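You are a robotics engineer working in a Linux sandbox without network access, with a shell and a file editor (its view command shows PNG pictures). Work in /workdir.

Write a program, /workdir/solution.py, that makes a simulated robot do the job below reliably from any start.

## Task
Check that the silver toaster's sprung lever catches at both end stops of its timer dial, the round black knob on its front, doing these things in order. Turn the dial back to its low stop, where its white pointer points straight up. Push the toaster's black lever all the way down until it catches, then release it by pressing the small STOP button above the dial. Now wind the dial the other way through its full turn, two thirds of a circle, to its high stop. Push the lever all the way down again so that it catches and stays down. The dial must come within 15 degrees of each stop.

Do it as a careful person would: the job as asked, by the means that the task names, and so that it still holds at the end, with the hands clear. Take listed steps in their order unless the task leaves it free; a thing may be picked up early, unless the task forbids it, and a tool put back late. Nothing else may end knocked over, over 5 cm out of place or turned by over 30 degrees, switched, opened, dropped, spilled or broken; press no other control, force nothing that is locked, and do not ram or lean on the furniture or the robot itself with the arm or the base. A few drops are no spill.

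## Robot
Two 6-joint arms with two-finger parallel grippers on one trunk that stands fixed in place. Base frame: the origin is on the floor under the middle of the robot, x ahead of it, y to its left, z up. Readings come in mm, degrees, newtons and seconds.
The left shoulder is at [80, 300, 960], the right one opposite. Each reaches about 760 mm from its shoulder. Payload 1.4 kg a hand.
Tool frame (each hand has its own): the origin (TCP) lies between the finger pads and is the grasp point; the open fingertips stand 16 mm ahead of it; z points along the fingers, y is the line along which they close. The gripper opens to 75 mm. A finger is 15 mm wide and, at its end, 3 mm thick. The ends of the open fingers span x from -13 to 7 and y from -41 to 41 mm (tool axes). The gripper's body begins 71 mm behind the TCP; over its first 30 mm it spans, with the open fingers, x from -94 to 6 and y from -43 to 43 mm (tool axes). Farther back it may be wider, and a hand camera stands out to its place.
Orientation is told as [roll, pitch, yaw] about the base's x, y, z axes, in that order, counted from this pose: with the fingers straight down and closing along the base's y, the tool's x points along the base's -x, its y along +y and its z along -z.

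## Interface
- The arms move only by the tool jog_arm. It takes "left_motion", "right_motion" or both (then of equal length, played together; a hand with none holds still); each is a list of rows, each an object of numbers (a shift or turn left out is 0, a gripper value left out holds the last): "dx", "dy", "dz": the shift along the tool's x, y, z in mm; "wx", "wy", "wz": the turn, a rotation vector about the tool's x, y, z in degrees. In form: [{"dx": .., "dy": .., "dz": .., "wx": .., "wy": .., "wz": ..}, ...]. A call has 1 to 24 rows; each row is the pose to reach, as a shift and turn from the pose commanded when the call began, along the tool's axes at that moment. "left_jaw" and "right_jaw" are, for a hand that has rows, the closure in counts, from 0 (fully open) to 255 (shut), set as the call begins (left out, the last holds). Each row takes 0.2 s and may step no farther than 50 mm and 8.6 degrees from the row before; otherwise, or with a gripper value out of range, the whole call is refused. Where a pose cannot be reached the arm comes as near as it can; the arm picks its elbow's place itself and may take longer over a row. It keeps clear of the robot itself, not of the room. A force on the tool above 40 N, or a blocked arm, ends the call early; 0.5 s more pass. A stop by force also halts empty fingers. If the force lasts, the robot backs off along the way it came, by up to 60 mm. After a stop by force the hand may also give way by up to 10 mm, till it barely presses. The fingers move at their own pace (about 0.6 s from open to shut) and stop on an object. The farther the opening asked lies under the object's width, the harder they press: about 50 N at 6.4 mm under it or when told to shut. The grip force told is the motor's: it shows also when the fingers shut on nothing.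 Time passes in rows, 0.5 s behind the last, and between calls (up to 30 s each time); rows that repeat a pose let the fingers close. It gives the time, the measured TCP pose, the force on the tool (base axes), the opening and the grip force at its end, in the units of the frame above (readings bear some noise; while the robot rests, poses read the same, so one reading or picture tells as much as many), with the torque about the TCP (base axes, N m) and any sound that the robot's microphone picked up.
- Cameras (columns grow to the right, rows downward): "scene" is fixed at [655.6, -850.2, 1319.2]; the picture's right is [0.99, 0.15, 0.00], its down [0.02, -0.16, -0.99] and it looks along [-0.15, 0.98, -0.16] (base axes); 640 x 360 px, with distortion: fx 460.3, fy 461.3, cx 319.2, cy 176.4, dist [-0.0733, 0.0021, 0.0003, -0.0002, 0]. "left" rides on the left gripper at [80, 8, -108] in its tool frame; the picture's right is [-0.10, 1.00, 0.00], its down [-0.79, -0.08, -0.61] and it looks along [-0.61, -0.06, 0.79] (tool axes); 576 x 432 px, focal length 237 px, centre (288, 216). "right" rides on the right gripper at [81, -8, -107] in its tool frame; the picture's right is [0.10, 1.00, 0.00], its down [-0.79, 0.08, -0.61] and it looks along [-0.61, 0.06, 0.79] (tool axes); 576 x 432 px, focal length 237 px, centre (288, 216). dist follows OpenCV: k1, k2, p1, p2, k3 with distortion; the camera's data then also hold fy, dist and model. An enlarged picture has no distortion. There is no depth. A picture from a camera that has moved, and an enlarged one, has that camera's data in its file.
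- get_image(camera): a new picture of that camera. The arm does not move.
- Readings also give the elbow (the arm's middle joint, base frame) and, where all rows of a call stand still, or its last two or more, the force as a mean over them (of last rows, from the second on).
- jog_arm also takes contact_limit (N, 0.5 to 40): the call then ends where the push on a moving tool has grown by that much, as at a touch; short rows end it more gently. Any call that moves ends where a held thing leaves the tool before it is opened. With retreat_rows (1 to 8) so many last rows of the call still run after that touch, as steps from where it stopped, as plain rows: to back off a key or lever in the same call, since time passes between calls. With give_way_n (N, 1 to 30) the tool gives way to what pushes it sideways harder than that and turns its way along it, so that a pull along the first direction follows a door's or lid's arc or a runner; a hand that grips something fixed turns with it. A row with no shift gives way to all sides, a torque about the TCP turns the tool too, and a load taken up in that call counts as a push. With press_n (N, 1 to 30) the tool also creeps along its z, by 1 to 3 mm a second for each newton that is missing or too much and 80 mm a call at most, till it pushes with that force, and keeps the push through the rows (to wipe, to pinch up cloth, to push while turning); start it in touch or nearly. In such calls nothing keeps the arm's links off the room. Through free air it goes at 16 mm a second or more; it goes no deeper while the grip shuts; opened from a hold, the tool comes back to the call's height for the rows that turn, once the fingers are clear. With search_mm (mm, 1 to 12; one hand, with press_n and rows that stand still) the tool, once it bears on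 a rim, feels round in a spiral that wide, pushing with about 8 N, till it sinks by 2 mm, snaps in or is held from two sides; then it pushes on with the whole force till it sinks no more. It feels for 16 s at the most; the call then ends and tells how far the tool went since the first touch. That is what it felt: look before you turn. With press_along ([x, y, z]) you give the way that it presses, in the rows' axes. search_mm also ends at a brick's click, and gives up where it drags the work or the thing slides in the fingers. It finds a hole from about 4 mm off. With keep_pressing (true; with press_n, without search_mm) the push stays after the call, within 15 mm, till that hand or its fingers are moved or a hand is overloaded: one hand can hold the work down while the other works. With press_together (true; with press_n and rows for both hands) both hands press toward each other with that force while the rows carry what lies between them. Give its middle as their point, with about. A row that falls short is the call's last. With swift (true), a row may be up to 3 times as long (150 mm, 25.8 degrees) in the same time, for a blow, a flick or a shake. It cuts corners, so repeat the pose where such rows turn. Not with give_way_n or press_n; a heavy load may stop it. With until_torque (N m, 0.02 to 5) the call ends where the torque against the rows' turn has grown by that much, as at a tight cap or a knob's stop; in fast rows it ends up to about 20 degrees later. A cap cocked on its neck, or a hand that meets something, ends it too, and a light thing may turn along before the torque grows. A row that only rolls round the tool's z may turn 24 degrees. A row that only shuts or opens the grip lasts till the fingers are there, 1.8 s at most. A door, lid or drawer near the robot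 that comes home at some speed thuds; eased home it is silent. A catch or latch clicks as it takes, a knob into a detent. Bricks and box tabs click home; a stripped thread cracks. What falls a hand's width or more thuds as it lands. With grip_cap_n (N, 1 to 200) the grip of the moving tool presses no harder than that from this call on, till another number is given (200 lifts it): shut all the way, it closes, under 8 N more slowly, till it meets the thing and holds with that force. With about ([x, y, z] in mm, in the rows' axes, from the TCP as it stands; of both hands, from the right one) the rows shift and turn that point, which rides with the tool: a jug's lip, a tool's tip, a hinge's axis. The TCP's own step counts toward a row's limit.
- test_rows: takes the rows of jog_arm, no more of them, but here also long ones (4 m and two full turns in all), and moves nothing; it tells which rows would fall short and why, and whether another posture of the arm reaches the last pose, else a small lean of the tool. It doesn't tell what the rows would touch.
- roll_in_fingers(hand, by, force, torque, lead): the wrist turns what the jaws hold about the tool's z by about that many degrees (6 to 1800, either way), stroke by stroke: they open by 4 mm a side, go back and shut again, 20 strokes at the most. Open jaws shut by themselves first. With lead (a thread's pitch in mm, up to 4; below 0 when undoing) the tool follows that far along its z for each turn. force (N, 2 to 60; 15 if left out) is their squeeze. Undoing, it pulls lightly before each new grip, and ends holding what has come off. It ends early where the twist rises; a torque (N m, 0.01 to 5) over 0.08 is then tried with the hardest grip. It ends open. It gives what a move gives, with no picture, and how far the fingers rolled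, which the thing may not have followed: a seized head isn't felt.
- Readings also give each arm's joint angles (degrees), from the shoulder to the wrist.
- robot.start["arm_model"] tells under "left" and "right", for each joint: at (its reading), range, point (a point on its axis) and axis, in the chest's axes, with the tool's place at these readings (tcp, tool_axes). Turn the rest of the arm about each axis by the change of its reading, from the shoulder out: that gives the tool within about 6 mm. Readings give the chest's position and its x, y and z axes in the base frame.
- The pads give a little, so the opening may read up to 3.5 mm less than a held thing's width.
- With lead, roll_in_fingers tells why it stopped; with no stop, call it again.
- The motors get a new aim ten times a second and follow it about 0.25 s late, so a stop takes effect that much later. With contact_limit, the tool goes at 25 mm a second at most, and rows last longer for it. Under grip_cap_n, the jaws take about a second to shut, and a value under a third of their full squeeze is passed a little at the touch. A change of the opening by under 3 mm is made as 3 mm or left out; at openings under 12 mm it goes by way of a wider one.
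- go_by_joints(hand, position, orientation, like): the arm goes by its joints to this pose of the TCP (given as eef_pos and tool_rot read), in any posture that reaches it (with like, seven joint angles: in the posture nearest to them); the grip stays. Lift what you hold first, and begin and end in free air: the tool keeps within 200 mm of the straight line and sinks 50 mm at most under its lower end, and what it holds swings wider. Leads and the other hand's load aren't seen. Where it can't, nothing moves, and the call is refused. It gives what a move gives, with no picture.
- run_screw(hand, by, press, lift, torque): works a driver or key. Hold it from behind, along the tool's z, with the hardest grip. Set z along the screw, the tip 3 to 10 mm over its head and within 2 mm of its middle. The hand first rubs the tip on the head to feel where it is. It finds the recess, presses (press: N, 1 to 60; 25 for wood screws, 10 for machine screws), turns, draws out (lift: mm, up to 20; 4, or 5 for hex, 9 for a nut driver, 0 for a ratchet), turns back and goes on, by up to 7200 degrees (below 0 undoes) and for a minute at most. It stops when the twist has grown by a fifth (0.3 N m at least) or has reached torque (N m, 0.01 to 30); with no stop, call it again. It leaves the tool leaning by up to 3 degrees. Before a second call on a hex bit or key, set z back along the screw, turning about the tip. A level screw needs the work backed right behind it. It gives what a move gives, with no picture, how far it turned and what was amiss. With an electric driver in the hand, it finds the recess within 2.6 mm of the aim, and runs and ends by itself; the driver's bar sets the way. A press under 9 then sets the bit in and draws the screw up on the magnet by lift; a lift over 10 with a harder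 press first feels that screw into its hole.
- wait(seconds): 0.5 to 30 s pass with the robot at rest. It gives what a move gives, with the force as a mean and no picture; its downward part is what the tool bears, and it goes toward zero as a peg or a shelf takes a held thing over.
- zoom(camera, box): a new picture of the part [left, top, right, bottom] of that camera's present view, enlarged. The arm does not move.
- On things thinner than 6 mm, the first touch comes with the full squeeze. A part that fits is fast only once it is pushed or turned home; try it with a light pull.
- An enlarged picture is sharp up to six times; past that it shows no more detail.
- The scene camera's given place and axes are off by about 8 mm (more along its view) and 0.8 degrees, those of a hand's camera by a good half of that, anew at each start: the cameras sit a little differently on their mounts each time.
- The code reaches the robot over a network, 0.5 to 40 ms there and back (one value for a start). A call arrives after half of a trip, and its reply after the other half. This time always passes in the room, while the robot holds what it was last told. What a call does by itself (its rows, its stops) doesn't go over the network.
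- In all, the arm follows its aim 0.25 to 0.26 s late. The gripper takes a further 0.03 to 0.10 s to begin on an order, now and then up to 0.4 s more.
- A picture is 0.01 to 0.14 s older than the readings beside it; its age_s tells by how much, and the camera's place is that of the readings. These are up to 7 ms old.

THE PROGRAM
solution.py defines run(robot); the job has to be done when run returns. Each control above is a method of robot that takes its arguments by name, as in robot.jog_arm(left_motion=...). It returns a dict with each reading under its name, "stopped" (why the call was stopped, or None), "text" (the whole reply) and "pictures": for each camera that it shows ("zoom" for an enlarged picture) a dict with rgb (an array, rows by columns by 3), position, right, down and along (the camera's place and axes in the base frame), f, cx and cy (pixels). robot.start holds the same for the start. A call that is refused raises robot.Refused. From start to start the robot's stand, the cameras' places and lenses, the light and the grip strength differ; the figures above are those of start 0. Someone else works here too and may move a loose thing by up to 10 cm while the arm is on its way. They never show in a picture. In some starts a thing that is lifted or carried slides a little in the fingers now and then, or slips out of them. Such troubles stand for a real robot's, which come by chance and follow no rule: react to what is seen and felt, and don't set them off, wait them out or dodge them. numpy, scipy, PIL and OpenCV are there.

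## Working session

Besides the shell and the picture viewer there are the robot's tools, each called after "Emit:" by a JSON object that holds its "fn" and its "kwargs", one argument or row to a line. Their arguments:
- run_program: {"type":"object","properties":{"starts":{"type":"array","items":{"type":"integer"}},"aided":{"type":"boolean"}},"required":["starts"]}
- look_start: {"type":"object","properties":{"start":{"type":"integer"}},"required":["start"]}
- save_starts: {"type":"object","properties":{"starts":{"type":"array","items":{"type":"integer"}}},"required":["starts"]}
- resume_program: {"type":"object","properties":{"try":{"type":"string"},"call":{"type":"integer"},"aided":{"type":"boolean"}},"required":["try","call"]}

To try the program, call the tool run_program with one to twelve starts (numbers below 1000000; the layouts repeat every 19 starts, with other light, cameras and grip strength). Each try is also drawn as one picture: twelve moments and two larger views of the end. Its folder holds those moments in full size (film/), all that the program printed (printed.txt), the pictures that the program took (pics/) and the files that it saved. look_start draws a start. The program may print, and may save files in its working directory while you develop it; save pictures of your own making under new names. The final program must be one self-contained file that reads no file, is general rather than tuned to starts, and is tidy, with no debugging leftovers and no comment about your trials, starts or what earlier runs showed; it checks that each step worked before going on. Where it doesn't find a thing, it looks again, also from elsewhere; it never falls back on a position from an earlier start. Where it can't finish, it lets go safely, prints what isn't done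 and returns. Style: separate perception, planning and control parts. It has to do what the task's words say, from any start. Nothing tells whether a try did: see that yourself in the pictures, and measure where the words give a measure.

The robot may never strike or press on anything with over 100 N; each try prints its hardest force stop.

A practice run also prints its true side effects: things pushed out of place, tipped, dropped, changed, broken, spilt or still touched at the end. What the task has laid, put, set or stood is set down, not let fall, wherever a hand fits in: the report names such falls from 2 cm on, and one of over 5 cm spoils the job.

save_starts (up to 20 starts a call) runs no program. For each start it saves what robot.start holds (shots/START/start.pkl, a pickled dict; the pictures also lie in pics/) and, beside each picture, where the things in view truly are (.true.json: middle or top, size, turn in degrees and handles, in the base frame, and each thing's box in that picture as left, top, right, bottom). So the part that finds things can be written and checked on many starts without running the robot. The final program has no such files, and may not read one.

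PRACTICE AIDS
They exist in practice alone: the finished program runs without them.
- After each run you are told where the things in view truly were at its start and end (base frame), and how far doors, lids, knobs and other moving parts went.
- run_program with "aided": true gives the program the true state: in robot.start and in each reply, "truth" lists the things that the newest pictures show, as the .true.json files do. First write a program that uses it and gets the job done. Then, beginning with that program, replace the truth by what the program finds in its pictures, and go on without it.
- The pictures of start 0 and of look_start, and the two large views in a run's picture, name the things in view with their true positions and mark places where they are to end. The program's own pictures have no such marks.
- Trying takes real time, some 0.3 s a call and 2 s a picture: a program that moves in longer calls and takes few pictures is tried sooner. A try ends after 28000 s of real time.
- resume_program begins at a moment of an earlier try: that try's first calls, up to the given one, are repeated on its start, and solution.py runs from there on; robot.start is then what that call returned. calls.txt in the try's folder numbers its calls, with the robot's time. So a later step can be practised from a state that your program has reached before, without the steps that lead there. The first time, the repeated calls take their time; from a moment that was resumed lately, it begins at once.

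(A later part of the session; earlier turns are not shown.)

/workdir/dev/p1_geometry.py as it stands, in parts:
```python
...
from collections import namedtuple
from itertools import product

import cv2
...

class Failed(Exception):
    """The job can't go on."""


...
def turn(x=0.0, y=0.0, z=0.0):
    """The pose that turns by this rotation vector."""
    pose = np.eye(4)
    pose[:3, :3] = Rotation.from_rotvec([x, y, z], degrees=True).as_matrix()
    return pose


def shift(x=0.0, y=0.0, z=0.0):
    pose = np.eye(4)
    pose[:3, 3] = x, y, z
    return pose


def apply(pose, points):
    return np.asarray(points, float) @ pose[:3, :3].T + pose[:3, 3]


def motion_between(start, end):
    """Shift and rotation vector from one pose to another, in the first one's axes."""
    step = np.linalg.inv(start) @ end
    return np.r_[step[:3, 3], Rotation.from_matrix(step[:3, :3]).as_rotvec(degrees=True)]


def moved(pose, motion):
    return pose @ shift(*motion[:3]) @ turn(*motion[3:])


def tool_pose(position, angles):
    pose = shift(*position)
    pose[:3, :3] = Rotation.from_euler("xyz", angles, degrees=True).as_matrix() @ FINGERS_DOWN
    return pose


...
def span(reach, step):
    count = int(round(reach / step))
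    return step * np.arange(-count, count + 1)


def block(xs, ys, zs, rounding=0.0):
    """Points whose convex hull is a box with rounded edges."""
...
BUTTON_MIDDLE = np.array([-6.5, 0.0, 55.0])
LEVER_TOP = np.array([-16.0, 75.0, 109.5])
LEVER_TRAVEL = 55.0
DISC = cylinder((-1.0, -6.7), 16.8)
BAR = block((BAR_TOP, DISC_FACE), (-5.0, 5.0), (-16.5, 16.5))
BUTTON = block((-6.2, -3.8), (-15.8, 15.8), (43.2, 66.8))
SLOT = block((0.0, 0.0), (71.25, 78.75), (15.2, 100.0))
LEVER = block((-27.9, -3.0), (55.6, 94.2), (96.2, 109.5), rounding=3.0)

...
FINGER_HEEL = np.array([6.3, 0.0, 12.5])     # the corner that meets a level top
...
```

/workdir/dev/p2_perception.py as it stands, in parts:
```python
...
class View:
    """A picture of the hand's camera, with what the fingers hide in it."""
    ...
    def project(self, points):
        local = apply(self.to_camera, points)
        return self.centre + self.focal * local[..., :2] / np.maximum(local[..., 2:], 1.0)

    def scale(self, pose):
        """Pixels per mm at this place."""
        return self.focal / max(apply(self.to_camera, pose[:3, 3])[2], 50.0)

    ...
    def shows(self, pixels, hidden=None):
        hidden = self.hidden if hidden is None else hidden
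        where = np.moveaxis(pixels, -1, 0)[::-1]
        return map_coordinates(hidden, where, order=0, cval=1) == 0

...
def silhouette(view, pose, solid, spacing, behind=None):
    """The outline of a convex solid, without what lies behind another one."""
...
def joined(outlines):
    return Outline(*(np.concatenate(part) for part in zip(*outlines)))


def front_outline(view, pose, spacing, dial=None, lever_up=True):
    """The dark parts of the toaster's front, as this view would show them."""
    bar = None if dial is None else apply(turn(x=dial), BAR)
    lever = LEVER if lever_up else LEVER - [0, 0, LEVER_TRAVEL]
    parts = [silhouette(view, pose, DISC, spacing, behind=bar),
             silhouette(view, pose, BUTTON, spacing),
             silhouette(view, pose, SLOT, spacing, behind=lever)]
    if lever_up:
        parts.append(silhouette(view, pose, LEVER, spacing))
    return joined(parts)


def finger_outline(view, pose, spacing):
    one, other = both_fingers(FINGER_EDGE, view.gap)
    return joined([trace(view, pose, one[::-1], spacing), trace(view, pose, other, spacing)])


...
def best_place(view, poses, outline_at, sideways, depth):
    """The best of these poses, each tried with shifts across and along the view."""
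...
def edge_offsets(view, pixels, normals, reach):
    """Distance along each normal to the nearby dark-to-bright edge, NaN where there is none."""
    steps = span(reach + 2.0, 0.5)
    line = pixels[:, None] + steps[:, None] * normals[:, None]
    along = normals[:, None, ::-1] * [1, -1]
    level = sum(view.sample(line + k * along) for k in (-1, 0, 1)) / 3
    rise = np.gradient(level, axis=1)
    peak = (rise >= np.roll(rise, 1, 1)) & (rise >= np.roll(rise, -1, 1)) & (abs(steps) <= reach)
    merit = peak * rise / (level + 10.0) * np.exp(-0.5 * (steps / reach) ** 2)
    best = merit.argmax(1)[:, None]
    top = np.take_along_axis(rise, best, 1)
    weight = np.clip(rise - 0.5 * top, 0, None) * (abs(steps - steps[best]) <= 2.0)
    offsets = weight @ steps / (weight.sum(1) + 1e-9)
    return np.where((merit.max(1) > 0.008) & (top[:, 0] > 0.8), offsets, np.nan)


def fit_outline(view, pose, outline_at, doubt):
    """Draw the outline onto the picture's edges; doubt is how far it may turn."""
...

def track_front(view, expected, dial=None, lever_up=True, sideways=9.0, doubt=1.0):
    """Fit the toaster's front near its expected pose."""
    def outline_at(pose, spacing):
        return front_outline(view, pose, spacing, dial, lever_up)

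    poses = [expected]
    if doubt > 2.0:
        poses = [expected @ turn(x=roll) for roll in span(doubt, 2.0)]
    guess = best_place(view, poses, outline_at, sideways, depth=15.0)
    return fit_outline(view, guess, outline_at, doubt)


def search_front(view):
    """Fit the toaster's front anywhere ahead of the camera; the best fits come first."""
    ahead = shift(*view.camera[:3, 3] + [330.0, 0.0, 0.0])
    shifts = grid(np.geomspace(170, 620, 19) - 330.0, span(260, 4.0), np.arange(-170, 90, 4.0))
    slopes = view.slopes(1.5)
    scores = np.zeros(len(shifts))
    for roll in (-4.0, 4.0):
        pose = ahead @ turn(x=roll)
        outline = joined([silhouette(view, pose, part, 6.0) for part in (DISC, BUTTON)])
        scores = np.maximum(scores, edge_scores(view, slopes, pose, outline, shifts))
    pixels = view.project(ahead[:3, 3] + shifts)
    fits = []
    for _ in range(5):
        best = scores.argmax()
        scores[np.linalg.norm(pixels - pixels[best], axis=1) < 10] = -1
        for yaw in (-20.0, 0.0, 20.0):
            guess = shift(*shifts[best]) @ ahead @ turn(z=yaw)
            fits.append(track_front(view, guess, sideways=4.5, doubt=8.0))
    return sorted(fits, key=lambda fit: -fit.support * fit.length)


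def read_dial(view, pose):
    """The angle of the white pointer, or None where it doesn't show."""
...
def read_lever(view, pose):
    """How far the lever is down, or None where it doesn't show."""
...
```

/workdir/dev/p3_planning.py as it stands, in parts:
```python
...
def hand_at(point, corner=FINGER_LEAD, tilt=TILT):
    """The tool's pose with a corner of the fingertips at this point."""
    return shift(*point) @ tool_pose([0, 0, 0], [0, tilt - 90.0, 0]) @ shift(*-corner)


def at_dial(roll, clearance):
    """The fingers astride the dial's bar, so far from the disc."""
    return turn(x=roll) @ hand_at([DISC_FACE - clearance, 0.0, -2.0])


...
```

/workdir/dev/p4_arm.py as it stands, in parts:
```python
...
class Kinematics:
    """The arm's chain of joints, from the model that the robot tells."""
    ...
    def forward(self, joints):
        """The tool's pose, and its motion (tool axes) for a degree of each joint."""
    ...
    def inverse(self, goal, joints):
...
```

View /workdir/pics/s.png

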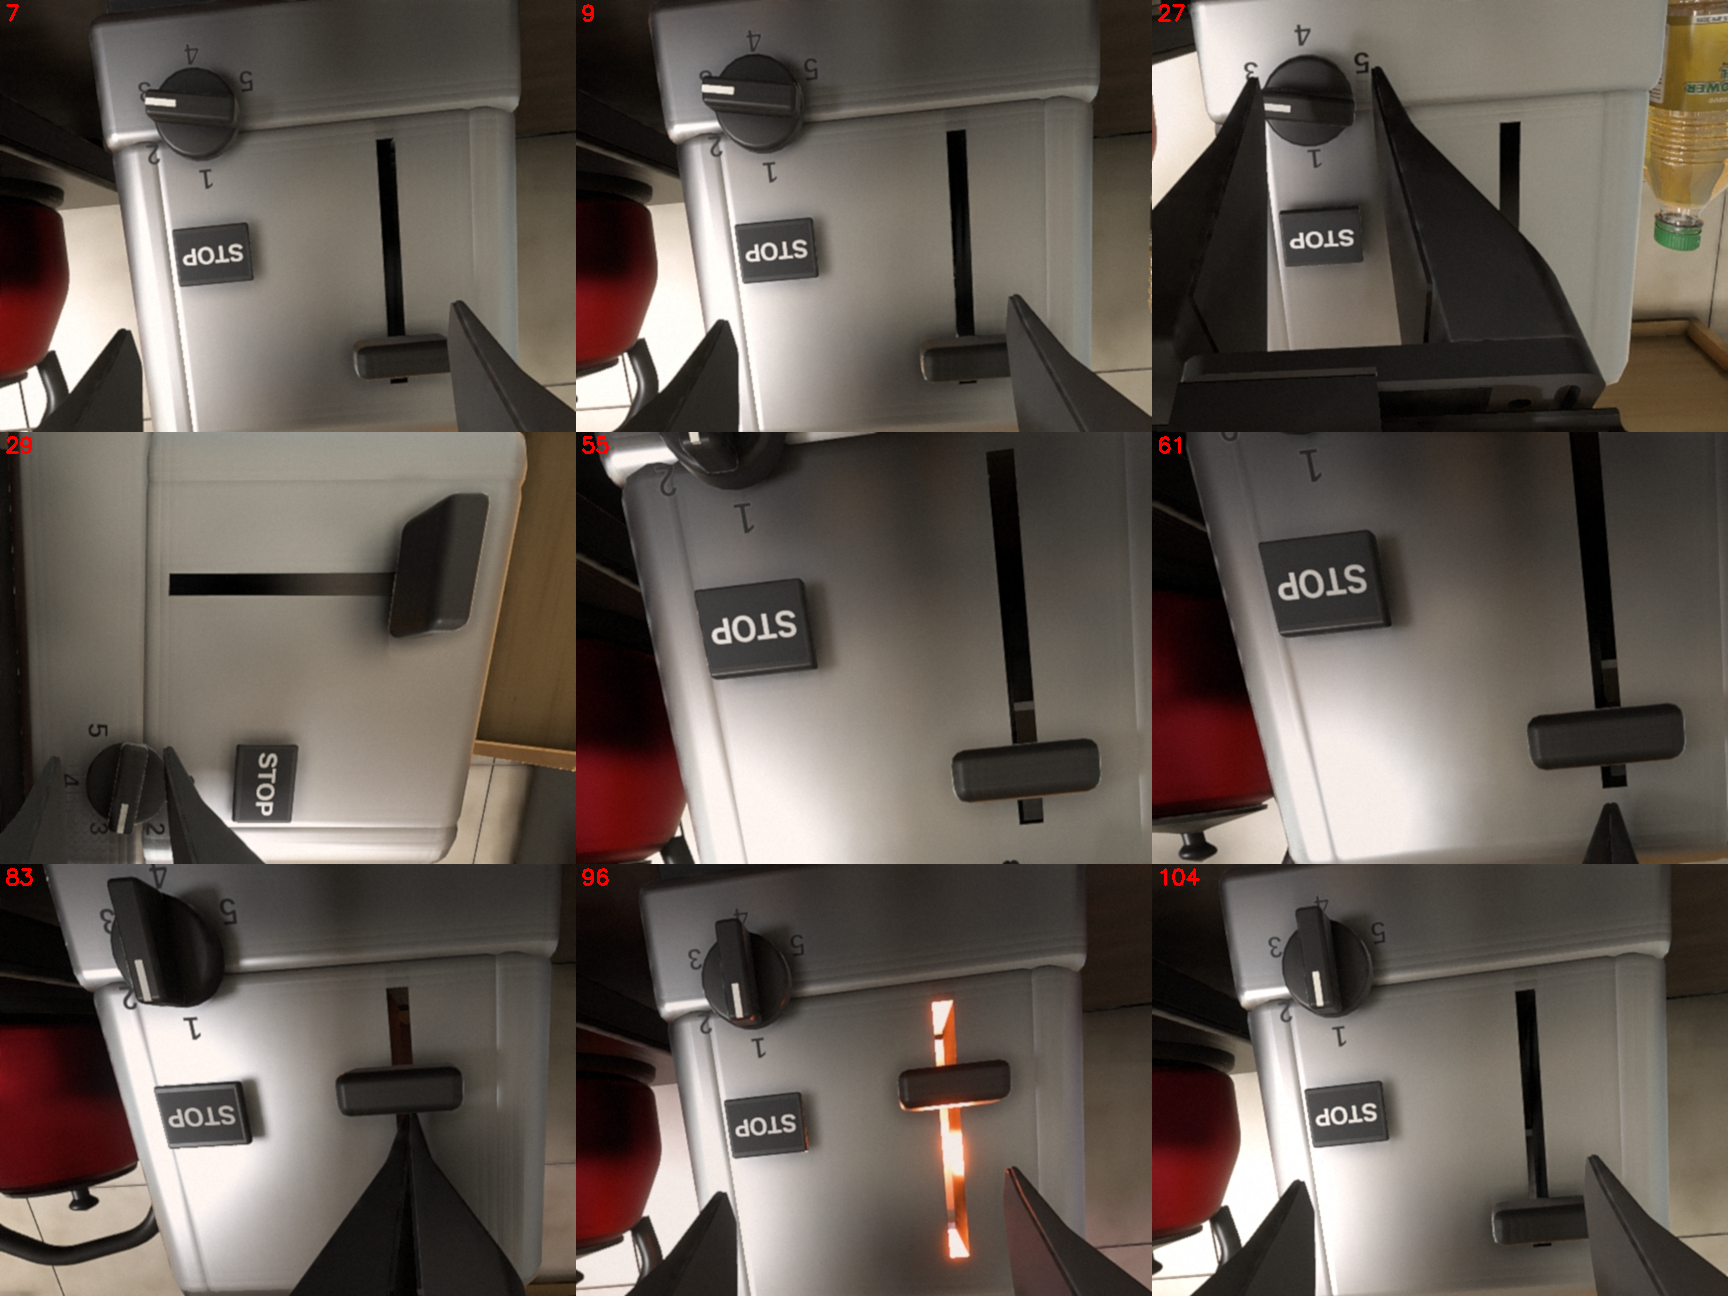

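```bash
cd /workdir && cat > dev/reach.py <<'E'
import pickle,sys
exec(open('dev/p1_geometry.py').read()+open('dev/p2_perception.py').read()+open('dev/p3_planning.py').read()+open('dev/p4_arm.py').read())
np.set_printoptions(precision=1,suppress=True,linewidth=200)
st=pickle.load(open('shots/0/start.pkl','rb')); K=Kinematics(st); print(st['arm_model']['left']['range'])
for P in ((650,47,971),(600,-3,971),(600,47,971)):
    P=shift(*P); j=K.inverse(tool_pose([400,100,1050],[0,-65,0]),np.array([43.7,-10.2,117.5,15.2,128.5,22]))
    j0=K.inverse(P@at_dial(0,30),j)
    for c in (30,4):
      for sgn in (1,-1):
        j=j0
        for r in range(0,86,5):
            T=P@at_dial(sgn*r,c); j=K.inverse(T,j)
            if r in(0,45,65,85): 
                cam=apply(T,[80,8,-108]); wrist=apply(T,[0,0,-250])
                print(P[:3,3],c,sgn*r,j,'cam',cam,'wrist',wrist,'body',apply(T,[[-94,43,-71],[-94,-43,-71],[6,43,-71],[6,-43,-71]])[:,2].min(), 'sv',np.linalg.svd(K.forward(j)[1]*np.r_[[.25]*3,[1]*3][:,None])[1][-1].round(2))
E
python3 dev/reach.py; cat shots/0/pics/*left.true.json | head -80 | tr -d '\n ' 
```

```text
[[-148.0, 173.0], [-88.0, 118.0], [0.0, 0.0], [2.0, 175.0], [-88.0, 88.0], [2.0, 178.0], [-118.0, 118.0]]
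[650.  47. 971.] 30 0 [ 31.9  34.6  83.7   0.5 118.6  14.7] cam [466.8  55.  941.6] wrist [ 371.9   47.  1074.1] body 993.0203607226309 sv 0.31
[650.  47. 971.] 30 45 [ 39.   47.   69.6   3.4 143.3 -22.9] cam [466.8  73.5 955.9] wrist [ 371.9  -25.9 1043.9] body 956.1651548001247 sv 0.23
[650.  47. 971.] 30 65 [ 40.7  52.1  69.6  -9.5 151.9 -47.3] cam [466.8  77.  965.8] wrist [ 371.9  -46.4 1014.6] body 941.3349717289256 sv 0.21
[650.  47. 971.] 30 85 [ 41.5  58.   72.4 -35.1 156.3 -80.6] cam [466.8  77.  976.4] wrist [371.9 -55.7 980. ] body 930.0828288764072 sv 0.22
[650.  47. 971.] 30 0 [ 31.9  34.6  83.7   0.5 118.6  14.7] cam [466.8  55.  941.6] wrist [ 371.9   47.  1074.1] body 993.0203607226309 sv 0.31
[650.  47. 971.] 30 -45 [ 23.5  29.7 102.4 -24.7  95.   49.4] cam [466.8  31.9 944.5] wrist [ 371.9  119.9 1043.9] body 956.1651548001247 sv 0.4
[650.  47. 971.] 30 -65 [ 20.9  32.5 108.6 -40.8  88.   66.7] cam [466.8  23.7 951.3] wrist [ 371.9  140.4 1014.6] body 941.3349717289256 sv 0.43
[650.  47. 971.] 30 -85 [ 19.7  38.6 111.8 -58.3  84.8  85.3] cam [466.8  18.4 960.5] wrist [371.9 149.7 980. ] body 930.0828288764072 sv 0.46
[650.  47. 971.] 4 0 [ 30.3  39.7  75.4   3.3 117.2  13.9] cam [492.8  55.  941.6] wrist [ 397.9   47.  1074.1] body 993.0203607226309 sv 0.29
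[650.  47. 971.] 4 45 [ 37.2  52.5  60.    6.5 141.8 -24.3] cam [492.8  73.5 955.9] wrist [ 397.9  -25.9 1043.9] body 956.1651548001247 sv 0.21
[650.  47. 971.] 4 65 [ 39.   57.4  59.9  -6.2 150.2 -48.6] cam [492.8  77.  965.8] wrist [ 397.9  -46.4 1014.6] body 941.3349717289256 sv 0.2
[650.  47. 971.] 4 85 [ 39.8  62.9  62.7 -30.7 154.6 -81. ] cam [492.8  77.  976.4] wrist [397.9 -55.7 980. ] body 930.0828288764072 sv 0.23
[650.  47. 971.] 4 0 [ 30.3  39.7  75.4   3.3 117.2  13.9] cam [492.8  55.  941.6] wrist [ 397.9   47.  1074.1] body 993.0203607226309 sv 0.29
[650.  47. 971.] 4 -45 [ 22.2  34.4  94.9 -21.9  93.8  49. ] cam [492.8  31.9 944.5] wrist [ 397.9  119.9 1043.9] body 956.1651548001247 sv 0.38
[650.  47. 971.] 4 -65 [ 19.8  36.8 101.1 -37.6  86.9  66.5] cam [492.8  23.7 951.3] wrist [ 397.9  140.4 1014.6] body 941.3349717289256 sv 0.42
[650.  47. 971.] 4 -85 [ 18.6  42.4 104.3 -54.6  83.7  85.2] cam [492.8  18.4 960.5] wrist [397.9 149.7 980. ] body 930.0828288764072 sv 0.47
[600.  -3. 971.] 30 0 [ 40.3  32.4  86.6   2.5 125.9  19.7] cam [416.8   5.  941.6] wrist [ 321.9   -3.  1074.1] body 993.0203607226309 sv 0.3
[600.  -3. 971.] 30 45 [ 46.7  47.1  67.8  11.6 149.9 -15.2] cam [416.8  23.5 955.9] wrist [ 321.9  -75.9 1043.9] body 956.1651548001247 sv 0.2
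[600.  -3. 971.] 30 65 [ 48.3  52.3  67.2  -0.1 158.7 -39.4] cam [416.8  27.  965.8] wrist [ 321.9  -96.4 1014.6] body 941.3349717289256 sv 0.17
[600.  -3. 971.] 30 85 [ 49.   57.8  72.  -32.2 163.8 -78.2] cam [416.8  27.  976.4] wrist [ 321.9 -105.7  980. ] body 930.0828288764072 sv 0.16
[600.  -3. 971.] 30 0 [ 40.3  32.4  86.6   2.5 125.9  19.7] cam [416.8   5.  941.6] wrist [ 321.9   -3.  1074.1] body 993.0203607226309 sv 0.3
[600.  -3. 971.] 30 -45 [ 32.5  25.8 108.5 -26.4 103.5  52.1] cam [416.8 -18.1 944.5] wrist [ 321.9   69.9 1043.9] body 956.1651548001247 sv 0.4
[600.  -3. 971.] 30 -65 [ 30.   28.5 115.4 -43.5  96.9  68.4] cam [416.8 -26.3 951.3] wrist [ 321.9   90.4 1014.6] body 941.3349717289256 sv 0.42
[600.  -3. 971.] 30 -85 [ 28.8  34.9 118.9 -61.7  93.8  85.6] cam [416.8 -31.6 960.5] wrist [321.9  99.7 980. ] body 930.0828288764072 sv 0.44
[600.  -3. 971.] 4 0 [ 38.4  36.8  79.5   4.4 124.2  18.5] cam [442.8   5.  941.6] wrist [ 347.9   -3.  1074.1] body 993.0203607226309 sv 0.29
[600.  -3. 971.] 4 45 [ 44.7  51.9  59.7  13.  148.2 -17.5] cam [442.8  23.5 955.9] wrist [ 347.9  -75.9 1043.9] body 956.1651548001247 sv 0.19
[600.  -3. 971.] 4 65 [ 46.3  57.   59.    1.  156.9 -41.9] cam [442.8  27.  965.8] wrist [ 347.9  -96.4 1014.6] body 941.3349717289256 sv 0.17
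[600.  -3. 971.] 4 85 [ 47.   62.1  63.6 -29.  161.8 -79. ] cam [442.8  27.  976.4] wrist [ 347.9 -105.7  980. ] body 930.0828288764072 sv 0.18
[600.  -3. 971.] 4 0 [ 38.4  36.8  79.5   4.4 124.2  18.5] cam [442.8   5.  941.6] wrist [ 347.9   -3.  1074.1] body 993.0203607226309 sv 0.29
[600.  -3. 971.] 4 -45 [ 30.7  30.  101.9 -24.2 101.8  51.6] cam [442.8 -18.1 944.5] wrist [ 347.9   69.9 1043.9] body 956.1651548001247 sv 0.39
[600.  -3. 971.] 4 -65 [ 28.2  32.4 108.9 -40.9  95.2  68. ] cam [442.8 -26.3 951.3] wrist [ 347.9   90.4 1014.6] body 941.3349717289256 sv 0.43
[600.  -3. 971.] 4 -85 [ 27.1  38.3 112.4 -58.6  92.2  85.5] cam [442.8 -31.6 960.5] wrist [347.9  99.7 980. ] body 930.0828288764072 sv 0.46
[600.  47. 971.] 30 0 [ 35.3  25.7  97.2  -3.1 121.6  16.7] cam [416.8  55.  941.6] wrist [ 321.9   47.  1074.1] body 993.0203607226309 sv 0.33
[600.  47. 971.] 30 45 [ 42.7  38.3  83.9   0.6 146.5 -19.5] cam [416.8  73.5 955.9] wrist [ 321.9  -25.9 1043.9] body 956.1651548001247 sv 0.24
[600.  47. 971.] 30 65 [ 44.5  43.8  84.  -12.5 155.3 -43.9] cam [416.8  77.  965.8] wrist [ 321.9  -46.4 1014.6] body 941.3349717289256 sv 0.21
[600.  47. 971.] 30 85 [ 45.3  50.4  87.1 -41.3 160.1 -79.6] cam [416.8  77.  976.4] wrist [321.9 -55.7 980. ] body 930.0828288764072 sv 0.19
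[600.  47. 971.] 30 0 [ 35.3  25.7  97.2  -3.1 121.6  16.7] cam [416.8  55.  941.6] wrist [ 321.9   47.  1074.1] body 993.0203607226309 sv 0.33
[600.  47. 971.] 30 -45 [ 26.4  21.2 115.4 -29.1  97.8  50.3] cam [416.8  31.9 944.5] wrist [ 321.9  119.9 1043.9] body 956.1651548001247 sv 0.4
[600.  47. 971.] 30 -65 [ 23.6  24.7 121.6 -46.   90.6  67.2] cam [416.8  23.7 951.3] wrist [ 321.9  140.4 1014.6] body 941.3349717289256 sv 0.41
[600.  47. 971.] 30 -85 [ 22.2  31.8 124.8 -64.6  87.3  85.4] cam [416.8  18.4 960.5] wrist [321.9 149.7 980. ] body 930.0828288764072 sv 0.43
[600.  47. 971.] 4 0 [ 33.5  30.2  90.5  -1.5 120.   15.6] cam [442.8  55.  941.6] wrist [ 347.9   47.  1074.1] body 993.0203607226309 sv 0.32
[600.  47. 971.] 4 45 [ 40.7  42.6  77.    1.6 144.8 -21.4] cam [442.8  73.5 955.9] wrist [ 347.9  -25.9 1043.9] body 956.1651548001247 sv 0.24
[600.  47. 971.] 4 65 [ 42.5  47.9  77.1 -11.4 153.4 -45.8] cam [442.8  77.  965.8] wrist [ 347.9  -46.4 1014.6] body 941.3349717289256 sv 0.21
[600.  47. 971.] 4 85 [ 43.3  54.1  79.9 -38.4 158.1 -80.2] cam [442.8  77.  976.4] wrist [347.9 -55.7 980. ] body 930.0828288764072 sv 0.21
[600.  47. 971.] 4 0 [ 33.5  30.2  90.5  -1.5 120.   15.6] cam [442.8  55.  941.6] wrist [ 347.9   47.  1074.1] body 993.0203607226309 sv 0.32
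[600.  47. 971.] 4 -45 [ 24.8  25.6 108.9 -27.   96.3  49.8] cam [442.8  31.9 944.5] wrist [ 347.9  119.9 1043.9] body 956.1651548001247 sv 0.4
[600.  47. 971.] 4 -65 [ 22.1  28.7 115.  -43.4  89.2  66.9] cam [442.8  23.7 951.3] wrist [ 347.9  140.4 1014.6] body 941.3349717289256 sv 0.42
[600.  47. 971.] 4 -85 [ 20.9  35.3 118.2 -61.4  85.9  85.3] cam [442.8  18.4 960.5] wrist [347.9 149.7 980. ] body 930.0828288764072 sv 0.44
{"time_s":0.0,"things":[{"name":"browningdial","centre":[642.0,47.0,971.0],"handles":[[636.0,47.0,971.0]],"moves":"turns","axis":[1.0,0.0,0.0],"pivot":[650.0,47.0,971.0],"now":100.0,"shut_open":[0.0,240.0]},{"name":"toasterlever","centre":[734.0,103.0,1054.0],"handles":[[634.0,122.0,1074.0]],"moves":"slides","axis":[0.0,0.0,-1.0],"now":-0.0,"shut_open":[0.0,55.0]},{"name":"toastercancelbutton","centre":[645.0,47.0,1026.0],"moves":"slides","axis":[1.0,0.0,0.0],"now":-0.0,"shut_open":[0.0,2.0]},{"name":"dishwasherpowerbutton","centre":[375.0,-349.0,752.0],"moves":"slides","axis":[1.0,0.0,0.0],"now":-0.0,"shut_open":[0.0,2.0]},{"name":"dishwasherstartbutton","centre":[375.0,-409.0,752.0],"moves":"slides","axis":[1.0,0.0,0.0],"now":-0.0,"shut_open":[0.0,2.0]},{"name":"dishwasherprogramdial","centre":[373.0,-582.0,762.0],"handles":[[366.0,-582.0,762.0]],"moves":"turns","axis":[1.0,0.0,0.0],"pivot":[380.0,-582.0,762.0],"now":-0.0,"shut_open":[0.0,240.0]},{"name":"leftovereggroll","centre":[609.0,420.0,934.0],"size":[110.0,32.0,28.0],"yaw":-90.0,"tilt":8,"foot_top_z":[917.0,950.0]},{"name":"sideplate","centre":[630.0,420.0,924.0],"size":[200.0,197.0,20.0],"yaw":-90.0,"tilt":0,"foot_top_z":[914.0,934.0]},{"name":"leftovereggroll","centre":[647.0,420.0,934.0],"size":[110.0,32.0,28.0],"yaw":-90.0,"tilt":8,"foot_top_z":[917.0,950.0]},{"name":"dishwasherdoor","centre":[403.0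,-434.0,496.0],"handles":[[387.0,-394.0,836.0]],"moves":"turns","axis":[0.0,-1.0,0.0],"pivot":[400.0,-434.0,122.0],"now":-0.0,"shut_open":[0.0,88.0],"box":[0,96,155,200]}]}
```

```bash
cd /workdir && cat > dev/vis.py <<'E'
import pickle,sys
exec(open('dev/p1_geometry.py').read()+open('dev/p2_perception.py').read()+open('dev/p3_planning.py').read())
np.set_printoptions(precision=2,suppress=True,linewidth=200)
st=pickle.load(open('shots/0/start.pkl','rb')); pic=st['pictures']['left']; T0=tool_pose(st['left_eef_pos'],st['left_tool_rot'])
def fake(T,gap):
    W=T@np.linalg.inv(T0); p=dict(pic); p['position']=apply(W,pic['position'])
    for k in('right','down','along'): p[k]=W[:3,:3]@pic[k]
    return View(p,T,gap,np.eye(4))
def vis(T,gap):
    out=[]
    for solid in (DISC,BUTTON,LEVER,LEVER-[0,0,55]):
        f=[]
        for d in ([0,0,0],[0,8,0],[0,-8,0],[0,0,8],[0,0,-8]):
            v=fake(shift(*d)@T,gap); o=silhouette(v,np.eye(4),solid,2); f.append(v.shows(v.project(o.points)).mean())
        out.append(f'{f[0]:.2f}/{min(f):.2f}')
    return out,v.camera[:3,3].round(0),'px/mm',round(v.scale(np.eye(4)),2)
for p in ([-75,40,85],[-110,40,85],[-90,40,110],[-75,40,110],[-75,60,85],[-75,60,100],[-90,60,100],[-75,50,115],[-60,60,105]):
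    for gap in (75,0): print(p,gap,vis(hand_at(p),gap))
print('hover',vis(hand_at(LEVER_TOP+[0,0,10],FINGER_HEEL),0))
print('prehover',vis(hand_at(LEVER_TOP+[-30,0,14],FINGER_HEEL),0))
for t in (25,15):
  print('button',t,vis(hand_at(BUTTON_MIDDLE+[-12,0,2],tilt=t),0)); print('button far',t,vis(hand_at(BUTTON_MIDDLE+[-40,0,2],tilt=t),0))
for r in (-85,-40,0,63,85):
  for c in (30,4): print('dial',r,c,vis(at_dial(r,c),32))
E
python3 dev/vis.py
```

```text
[-75, 40, 85] 75 (['1.00/1.00', '1.00/1.00', '0.70/0.57', '1.00/1.00'], array([-221.,   47.,   50.]), 'px/mm', np.float64(1.15))
[-75, 40, 85] 0 (['1.00/1.00', '1.00/1.00', '0.78/0.64', '1.00/1.00'], array([-221.,   47.,   50.]), 'px/mm', np.float64(1.15))
[-110, 40, 85] 75 (['1.00/1.00', '1.00/1.00', '0.85/0.70', '1.00/1.00'], array([-256.,   47.,   50.]), 'px/mm', np.float64(0.98))
[-110, 40, 85] 0 (['1.00/1.00', '1.00/1.00', '0.87/0.72', '1.00/1.00'], array([-256.,   47.,   50.]), 'px/mm', np.float64(0.98))
[-90, 40, 110] 75 (['1.00/1.00', '1.00/1.00', '0.88/0.79', '1.00/1.00'], array([-236.,   47.,   75.]), 'px/mm', np.float64(1.1))
[-90, 40, 110] 0 (['1.00/1.00', '1.00/1.00', '1.00/1.00', '1.00/1.00'], array([-236.,   47.,   75.]), 'px/mm', np.float64(1.1))
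[-75, 40, 110] 75 (['1.00/1.00', '1.00/1.00', '0.85/0.72', '1.00/1.00'], array([-221.,   47.,   75.]), 'px/mm', np.float64(1.18))
[-75, 40, 110] 0 (['1.00/1.00', '1.00/1.00', '1.00/1.00', '1.00/1.00'], array([-221.,   47.,   75.]), 'px/mm', np.float64(1.18))
[-75, 60, 85] 75 (['1.00/1.00', '1.00/1.00', '1.00/1.00', '1.00/1.00'], array([-221.,   67.,   50.]), 'px/mm', np.float64(1.14))
[-75, 60, 85] 0 (['1.00/1.00', '1.00/1.00', '0.42/0.26', '1.00/1.00'], array([-221.,   67.,   50.]), 'px/mm', np.float64(1.14))
[-75, 60, 100] 75 (['1.00/1.00', '1.00/1.00', '1.00/1.00', '1.00/1.00'], array([-221.,   67.,   65.]), 'px/mm', np.float64(1.16))
[-75, 60, 100] 0 (['1.00/1.00', '1.00/1.00', '0.60/0.44', '1.00/1.00'], array([-221.,   67.,   65.]), 'px/mm', np.float64(1.16))
[-90, 60, 100] 75 (['1.00/1.00', '1.00/1.00', '1.00/1.00', '1.00/1.00'], array([-236.,   67.,   65.]), 'px/mm', np.float64(1.08))
[-90, 60, 100] 0 (['1.00/1.00', '1.00/1.00', '0.63/0.46', '1.00/1.00'], array([-236.,   67.,   65.]), 'px/mm', np.float64(1.08))
[-75, 50, 115] 75 (['1.00/1.00', '1.00/1.00', '1.00/0.90', '1.00/1.00'], array([-221.,   57.,   80.]), 'px/mm', np.float64(1.18))
[-75, 50, 115] 0 (['1.00/1.00', '1.00/1.00', '1.00/0.90', '1.00/1.00'], array([-221.,   57.,   80.]), 'px/mm', np.float64(1.18))
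[-60, 60, 105] 75 (['1.00/1.00', '1.00/1.00', '1.00/0.96', '1.00/1.00'], array([-206.,   67.,   70.]), 'px/mm', np.float64(1.25))
[-60, 60, 105] 0 (['1.00/1.00', '1.00/1.00', '0.63/0.54', '1.00/1.00'], array([-206.,   67.,   70.]), 'px/mm', np.float64(1.25))
hover (['0.34/0.14', '1.00/1.00', '1.00/0.90', '1.00/1.00'], array([-157.,   82.,   96.]), 'px/mm', np.float64(1.73))
prehover (['0.59/0.42', '1.00/1.00', '1.00/1.00', '1.00/1.00'], array([-187.,   82.,  100.]), 'px/mm', np.float64(1.44))
button 25 (['1.00/1.00', '0.58/0.25', '1.00/1.00', '1.00/1.00'], array([-164.,    7.,   22.]), 'px/mm', np.float64(1.52))
button far 25 (['1.00/1.00', '0.62/0.30', '1.00/1.00', '1.00/1.00'], array([-192.,    7.,   22.]), 'px/mm', np.float64(1.3))
button 15 (['1.00/1.00', '0.65/0.35', '1.00/1.00', '1.00/1.00'], array([-157.,    7.,   -3.]), 'px/mm', np.float64(1.62))
button far 15 (['1.00/1.00', '0.72/0.62', '1.00/1.00', '1.00/1.00'], array([-185.,    7.,   -3.]), 'px/mm', np.float64(1.38))
dial -85 30 (['0.84/0.67', '0.65/0.49', '0.00/0.00', '0.00/0.00'], array([-184.,  -28.,  -18.]), 'px/mm', np.float64(1.27))
dial -85 4 (['0.64/0.64', '0.69/0.55', '0.37/0.18', '0.00/0.00'], array([-158.,  -28.,  -18.]), 'px/mm', np.float64(1.47))
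dial -40 30 (['0.84/0.67', '0.15/0.00', '0.86/0.71', '0.25/0.14'], array([-184.,  -13.,  -35.]), 'px/mm', np.float64(1.27))
dial -40 4 (['0.64/0.64', '0.06/0.00', '0.75/0.65', '0.26/0.11'], array([-158.,  -13.,  -35.]), 'px/mm', np.float64(1.46))
dial 0 30 (['0.84/0.67', '0.92/0.62', '0.00/0.00', '0.52/0.38'], array([-184.,    7.,  -37.]), 'px/mm', np.float64(1.27))
dial 0 4 (['0.64/0.62', '0.79/0.63', '0.38/0.26', '0.52/0.38'], array([-158.,    7.,  -37.]), 'px/mm', np.float64(1.46))
dial 63 30 (['0.82/0.64', '0.41/0.23', '1.00/1.00', '1.00/1.00'], array([-184.,   29.,  -14.]), 'px/mm', np.float64(1.28))
dial 63 4 (['0.64/0.64', '0.41/0.25', '1.00/1.00', '1.00/1.00'], array([-158.,   29.,  -14.]), 'px/mm', np.float64(1.48))
dial 85 30 (['0.82/0.67', '0.83/0.69', '1.00/1.00', '1.00/1.00'], array([-184.,   29.,   -3.]), 'px/mm', np.float64(1.28))
dial 85 4 (['0.64/0.62', '0.83/0.67', '1.00/0.91', '1.00/1.00'], array([-158.,   29.,   -3.]), 'px/mm', np.float64(1.48))
```

```bash
cd /workdir && python3 - <<'E'
import re
s=open('dev/p1_geometry.py').read()
s=s.replace("SLOT = block((0.0, 0.0), (71.25, 78.75), (15.2, 100.0))\n","")
s=s.replace('''class Failed(Exception):
    """The job can't go on."""
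''','''class Failed(Exception):
    """A step didn't work out."""
''')
open('dev/p1_geometry.py','w').write(s)
s=open('dev/p2_perception.py').read()
a=s.index('def front_outline'); b=s.index('def finger_outline')
s=s[:a]+'''def front_outline(view, pose, spacing, dial, lever):
    """The toaster's black controls, as this view would show them."""
    bar = None if dial is None else apply(turn(x=dial), BAR)
    return joined([silhouette(view, pose, DISC, spacing, behind=bar),
                   silhouette(view, pose, BUTTON, spacing),
                   silhouette(view, pose, LEVER - [0, 0, lever], spacing)])


'''+s[b:]
a=s.index('def track_front'); b=s.index('def search_front')
s=s[:a]+'''def merit(fit):
    return fit.support * fit.length


def track_front(view, expected, dial=None, sideways=15.0, doubt=1.0):
    """Fit the toaster's front near its expected pose, with the lever up or down."""
    poses = [expected @ turn(x=roll) for roll in span(max(doubt, 4.0), 2.0)]
    fits = []
    for lever in (0.0, LEVER_TRAVEL):
        outline_at = partial(front_outline, view, dial=dial, lever=lever)
        guess = best_place(view, poses, outline_at, sideways, depth=15.0)
        fits.append(fit_outline(view, guess, outline_at, doubt))
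    return max(fits, key=merit)


'''+s[b:]
s=s.replace('return sorted(fits, key=lambda fit: -fit.support * fit.length)','return sorted(fits, key=merit, reverse=True)')
s=s.replace("    merit = peak * rise / (level + 10.0) * np.exp(-0.5 * (steps / reach) ** 2)\n    best = merit.argmax(1)[:, None]","    strength = peak * rise / (level + 10.0) * np.exp(-0.5 * (steps / reach) ** 2)\n    best = strength.argmax(1)[:, None]").replace("(merit.max(1) > 0.008)","(strength.max(1) > 0.008)")
open('dev/p2_perception.py','w').write(s)
s=open('dev/p1_geometry.py').read()
s=s.replace("from itertools import product\n","from functools import partial\n")
open('dev/p1_geometry.py','w').write(s)
E
cat > dev/t2.py <<'E'
import pickle,time,sys
exec(open('dev/p1_geometry.py').read()+open('dev/p2_perception.py').read())
np.set_printoptions(precision=1,suppress=True,linewidth=200)
L=pickle.load(open('runs/005_start0/log.pkl','rb'))
M=moved(np.eye(4),[-4.7,1.1,8.7,-.3,-.1,-.1]); r=L[0][2]; P=None; H=None
for i,(n,kw,x) in enumerate(L):
    if n in('jog_arm','go_by_joints','wait'): r=x
    if n in('get_image','zoom') and i>1:
        v=View(list(x['pictures'].values())[0],tool_pose(r['left_eef_pos'],r['left_tool_rot']),r['left_finger_gap'],M); t=time.time()
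        if P is None:
            F=search_front(v); print([(round(f.support,2),f.length) for f in F],time.time()-t); P=F[0].pose; continue
        f=track_front(v,P if H is None else shift(*P[:3,3])@H,100 if i<41 else 0,doubt=4 if H is None else 1); P=f.pose
        if H is None: H=shift(*-P[:3,3])@P
        d=read_dial(v,P)
        print(i,motion_between(np.eye(4),P),round(f.support,2),f.length,d and round(d,1),read_lever(v,P),round(time.time()-t,2))
E
python3 dev/t2.py
```

```text
[(np.float64(0.91), np.float64(294.0)), (np.float64(0.9), np.float64(292.5)), (np.float64(0.86), np.float64(283.5)), (np.float64(0.41), np.float64(141.0)), (np.float64(0.4), np.float64(133.5)), (np.float64(0.39), np.float64(129.0)), (np.float64(0.37), np.float64(127.5)), (np.float64(0.37), np.float64(124.5)), (np.float64(0.38), np.float64(121.5)), (np.float64(0.36), np.float64(121.5)), (np.float64(0.34), np.float64(114.0)), (np.float64(0.33), np.float64(117.0)), (np.float64(0.34), np.float64(111.0)), (np.float64(0.3), np.float64(105.0)), (np.float64(0.28), np.float64(91.5))] 1.975024700164795
7 [647.6  52.  971.1   3.2  -2.2   4.8] 0.66 186.0 98.1 0.0 0.34
9 [648.6  54.6 971.    3.8  -2.5   4.6] 0.67 189.0 96.8 None 0.33
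11 [649.6  50.2 970.7   2.5  -1.1   3.9] 0.89 118.5 100.2 None 0.32
13 [649.2  51.  971.3   2.6  -1.1   5.1] 0.81 130.5 100.6 None 0.3
15 [649.7  50.9 970.8   2.3  -1.5   4.3] 0.82 139.5 100.0 None 0.37
17 [649.7  50.8 971.1   2.3  -1.3   3.6] 0.76 135.0 100.2 None 0.39
19 [649.7  51.  971.3   2.3  -1.5   3.9] 0.84 145.5 99.8 None 0.38
21 [650.   50.8 971.6   2.3  -1.1   2.3] 0.86 144.0 99.8 None 0.3
23 [648.9  51.6 971.7  -1.8  -5.3   4.8] 0.74 148.5 98.2 None 0.36
27 [650.3  45.  972.7   2.6  -0.8   2.7] 0.86 153.0 106.9 None 0.32
29 [652.7  42.7 974.2   2.8  -0.2  -0.7] 0.94 309.0 98.6 0.0 0.43
32 [654.   46.3 975.    2.9  -0.1  -0.9] 0.93 330.0 98.2 0.0 0.43
38 [652.9  45.4 976.    2.8  -0.1  -0.9] 0.87 316.5 99.1 0.0 0.36
40 [655.8  44.5 976.9   2.2  -1.    0. ] 0.86 294.0 261.4 0.0 0.38
42 [662.2  43.5 979.4  -0.9  -3.4   2.7] 0.82 90.0 -28.8 0.0 0.36
45 [650.6  45.6 973.9   2.7  -1.    3.2] 0.82 148.5 -9.1 None 0.34
51 [649.1  52.5 971.4   2.1  -1.4   3.3] 0.68 181.5 -9.1 -3.0 0.29
55 [648.8  56.3 969.7   2.9  -0.3  -1.2] 0.94 250.5 None 0.0 0.27
61 [655.6  62.4 968.3   4.5  -1.1   4.5] 0.67 153.0 None 0.0 0.28
63 [649.1  57.7 970.1   3.2  -1.6  -0.1] 0.5 141.0 None 0.0 0.27
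65 [649.5  57.1 969.5   3.1  -1.1  -1.2] 0.97 232.5 None 0.0 0.31
67 [660.4  57.4 966.1   2.   -3.3   4.5] 0.64 159.0 None 0.0 0.32
69 [649.1  56.8 969.3   3.1  -1.4  -0. ] 0.52 144.0 1.5 10.5 0.28
71 [648.7  56.1 968.9   3.2  -1.5   0.5] 0.63 138.0 2.4 16.0 0.28
73 [649.   56.3 968.7   3.   -1.8   0.5] 0.64 136.5 2.3 21.0 0.25
75 [648.9  55.4 968.7   2.9  -1.7   0.4] 0.67 136.5 1.5 26.0 0.29
77 [649.5  54.9 968.2   2.7  -1.7   0.1] 0.79 147.0 1.6 31.5 0.29
79 [648.4  54.  968.1   3.4  -0.1  -0.9] 0.89 261.0 1.8 55.0 0.29
81 [648.4  53.5 968.3   3.3  -0.3  -1. ] 0.81 226.5 2.2 54.5 0.27
83 [649.9  53.5 967.8   2.5  -2.1   0.7] 0.88 150.0 1.4 53.5 0.26
85 [650.2  53.3 967.6   2.4  -2.4   0.8] 0.88 150.0 1.7 54.0 0.27
87 [657.   55.6 967.9   2.2  -0.4   6.1] 0.68 175.5 39.7 55.0 0.3
89 [650.7  53.1 966.6   3.   -2.6   2.6] 0.96 154.5 -0.2 55.0 0.29
96 [648.2  49.6 970.3   3.    1.   -0.9] 0.83 259.5 -1.6 55.0 0.26
98 [648.2  49.7 970.3   2.9   1.   -0.8] 0.83 258.0 -2.0 55.0 0.28
100 [648.3  49.8 970.4   2.9   1.   -0.9] 0.84 259.5 -1.3 55.0 0.25
102 [644.4  51.9 970.9   3.1  -0.5   4.8] 0.58 159.0 -9.2 None 0.3
104 [648.7  52.3 971.    3.9  -3.    3.8] 0.64 178.5 1.2 0.0 0.31
106 [648.6  52.4 971.    3.8  -2.8   4. ] 0.66 184.5 0.0 0.0 0.3
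108 [649.1  52.3 971.    3.8  -3.1   3.9] 0.58 163.5 0.8 -0.5 0.29
110 [648.1  50.2 970.6   2.   -1.2   3.5] 0.54 169.5 -10.7 None 0.26
```

```bash
cd /workdir && python3 - <<'E'
s=open('dev/p1_geometry.py').read()
s=s.replace("LEVER = block(","SLOT = block((0.0, 0.0), (71.25, 78.75), (15.2, 100.0))\nLEVER = block(")
open('dev/p1_geometry.py','w').write(s)
s=open('dev/p2_perception.py').read()
a=s.index('def front_outline'); b=s.index('def finger_outline')
s=s[:a]+'''def front_outline(view, pose, spacing, dial, lever, glowing):
    """The dark parts of the toaster's front; the lever's slot isn't one while it glows."""
    bar = None if dial is None else apply(turn(x=dial), BAR)
    parts = [silhouette(view, pose, DISC, spacing, behind=bar),
             silhouette(view, pose, BUTTON, spacing),
             silhouette(view, pose, LEVER - [0, 0, lever], spacing)]
    if not glowing:
        parts.append(silhouette(view, pose, SLOT, spacing, behind=LEVER))
    return joined(parts)


'''+s[b:]
a=s.index('def track_front'); b=s.index('def search_front')
s=s[:a]+'''def track_front(view, expected, dial=None, sideways=15.0, doubt=1.0):
    """Fit the toaster's front near its expected pose, whether it is on or off."""
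    poses = [expected @ turn(x=roll) for roll in span(max(doubt, 4.0), 2.0)]
    fits = []
    for lever, glowing in ((0.0, False), (0.0, True), (LEVER_TRAVEL, True)):
        outline_at = partial(front_outline, view, dial=dial, lever=lever, glowing=glowing)
        guess = best_place(view, poses, outline_at, sideways, depth=15.0)
        fits.append(fit_outline(view, guess, outline_at, doubt))
    return max(fits, key=merit)


'''+s[b:]
open('dev/p2_perception.py','w').write(s)
E
python3 dev/t2.py
```

```text
[(np.float64(0.94), np.float64(454.5)), (np.float64(0.93), np.float64(451.5)), (np.float64(0.93), np.float64(451.5)), (np.float64(0.5), np.float64(238.5)), (np.float64(0.49), np.float64(235.5)), (np.float64(0.41), np.float64(141.0)), (np.float64(0.4), np.float64(133.5)), (np.float64(0.39), np.float64(129.0)), (np.float64(0.37), np.float64(127.5)), (np.float64(0.37), np.float64(124.5)), (np.float64(0.38), np.float64(121.5)), (np.float64(0.36), np.float64(121.5)), (np.float64(0.33), np.float64(117.0)), (np.float64(0.3), np.float64(105.0)), (np.float64(0.28), np.float64(91.5))] 2.9760208129882812
7 [649.4  50.4 970.5   2.8   0.4  -2. ] 0.91 408.0 100.3 -3.0 0.46
9 [649.5  52.3 970.5   2.9   0.3  -2. ] 0.9 402.0 100.3 None 0.41
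11 [649.7  50.  970.6   2.8   0.2  -1.4] 0.98 226.5 100.8 None 0.5
13 [649.6  50.7 971.2   2.7   0.   -1.5] 0.98 256.5 100.6 None 0.51
15 [649.9  50.7 970.7   2.8   0.1  -1.4] 0.98 267.0 100.9 None 0.49
17 [649.9  50.7 971.    2.8   0.   -1.4] 0.96 259.5 100.3 None 0.42
19 [650.4  50.6 971.3   2.9  -0.7  -1. ] 0.91 232.5 99.4 None 0.45
21 [649.7  50.8 971.5   2.7   0.8  -1.9] 0.94 231.0 102.0 None 0.42
23 [650.4  50.8 971.6   2.8  -1.4  -1.9] 0.91 232.5 97.9 None 0.45
27 [649.5  44.9 972.5   2.8   0.1  -1.3] 0.95 220.5 100.9 None 0.46
29 [650.7  43.3 974.    3.    0.9  -1.2] 0.93 483.0 98.6 0.0 0.54
32 [652.3  46.7 974.9   3.    1.1  -0.8] 0.95 526.5 99.2 0.0 0.52
38 [651.1  45.8 975.8   2.9   1.2  -0.8] 0.91 513.0 99.9 -0.5 0.57
40 [651.4  45.9 976.    2.9   1.1  -1. ] 0.91 490.5 263.8 0.0 0.52
42 [652.2  49.  974.6   2.4  -0.2  -1.1] 0.99 226.5 180.7 0.0 0.52
45 [649.6  45.4 973.6   2.7  -0.1  -1.4] 0.95 235.5 -1.5 None 0.5
51 [649.6  52.3 971.2   2.8   0.4  -1.6] 0.88 388.5 0.6 None 0.41
55 [649.   56.2 969.6   2.9  -0.2  -1.5] 0.96 418.5 None 0.0 0.4
61 [648.8  56.7 969.5   3.   -0.4  -1.4] 1.0 366.0 None 0.0 0.5
63 [649.2  56.7 969.7   3.   -0.6  -1.4] 0.97 406.5 None 0.0 0.38
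65 [649.4  56.9 969.4   3.1  -0.7  -1.5] 0.97 400.5 None 0.0 0.87
67 [661.1  55.8 964.1   3.1   3.1   1.1] 0.51 213.0 None 0.0 0.47
69 [647.5  58.3 969.5   4.5  -0.2   0.1] 0.64 138.0 2.6 13.0 0.43
71 [648.7  55.1 968.6   3.   -0.3  -1.5] 0.71 274.5 1.2 15.5 0.51
73 [648.3  55.3 968.4   3.1   0.4  -1.7] 0.71 261.0 -0.1 21.0 0.41
75 [648.2  54.7 968.4   3.    0.4  -1.8] 0.73 252.0 0.2 26.0 0.41
77 [648.5  54.7 968.    3.    0.2  -1.9] 0.79 247.5 0.9 31.5 0.51
79 [648.3  53.7 968.1   3.3   0.4  -1.4] 0.9 265.5 1.3 55.0 0.4
81 [648.3  53.  968.2   3.1   0.3  -2. ] 0.84 222.0 1.5 54.0 0.37
83 [648.5  53.7 967.8   3.2   0.1  -1.3] 0.86 234.0 1.4 54.5 0.43
85 [648.6  53.6 967.5   3.1  -0.1  -1.1] 0.92 249.0 1.4 55.0 0.36
87 [648.5  53.5 966.8   3.2  -0.1  -1. ] 0.92 244.5 1.4 55.0 0.41
89 [648.6  53.6 966.5   3.2  -0.1  -0.9] 0.93 244.5 1.6 55.0 0.4
96 [648.9  49.2 970.2   2.9   1.   -2.4] 0.85 265.5 0.6 55.0 0.4
98 [648.8  49.4 970.2   2.9   1.1  -2. ] 0.84 262.5 -0.0 55.0 0.37
100 [649.   49.4 970.3   2.8   1.   -2.5] 0.84 264.0 1.1 55.0 0.41
102 [648.9  49.7 970.4   2.8   0.3  -1.9] 0.89 402.0 0.4 0.5 0.43
104 [648.9  49.7 970.4   2.8   0.3  -1.9] 0.88 400.5 0.2 0.5 0.94
106 [649.   49.9 970.4   2.8   0.3  -1.9] 0.89 403.5 0.2 0.5 0.59
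108 [649.   49.9 970.4   2.8   0.3  -2. ] 0.88 397.5 0.5 -3.0 0.39
110 [648.9  50.  970.4   2.8   0.3  -2. ] 0.89 403.5 0.3 0.5 0.41
```

```bash
cd /workdir && ls runs/005_start0/film; python3 -c "
import cv2,glob
for f in sorted(glob.glob('runs/005_start0/film/*.png')): print(f,cv2.imread(f).shape)"
```

```text
00_0s.png
01_14s.png
02_29s.png
03_40s.png
04_51s.png
05_62s.png
06_79s.png
07_98s.png
08_120s.png
09_141s.png
10_163s.png
11_174s.png
runs/005_start0/film/00_0s.png (400, 640, 3)
runs/005_start0/film/01_14s.png (400, 640, 3)
runs/005_start0/film/02_29s.png (400, 640, 3)
runs/005_start0/film/03_40s.png (400, 640, 3)
runs/005_start0/film/04_51s.png (400, 640, 3)
runs/005_start0/film/05_62s.png (400, 640, 3)
runs/005_start0/film/06_79s.png (400, 640, 3)
runs/005_start0/film/07_98s.png (400, 640, 3)
runs/005_start0/film/08_120s.png (400, 640, 3)
runs/005_start0/film/09_141s.png (400, 640, 3)
runs/005_start0/film/10_163s.png (400, 640, 3)
runs/005_start0/film/11_174s.png (400, 640, 3)
```

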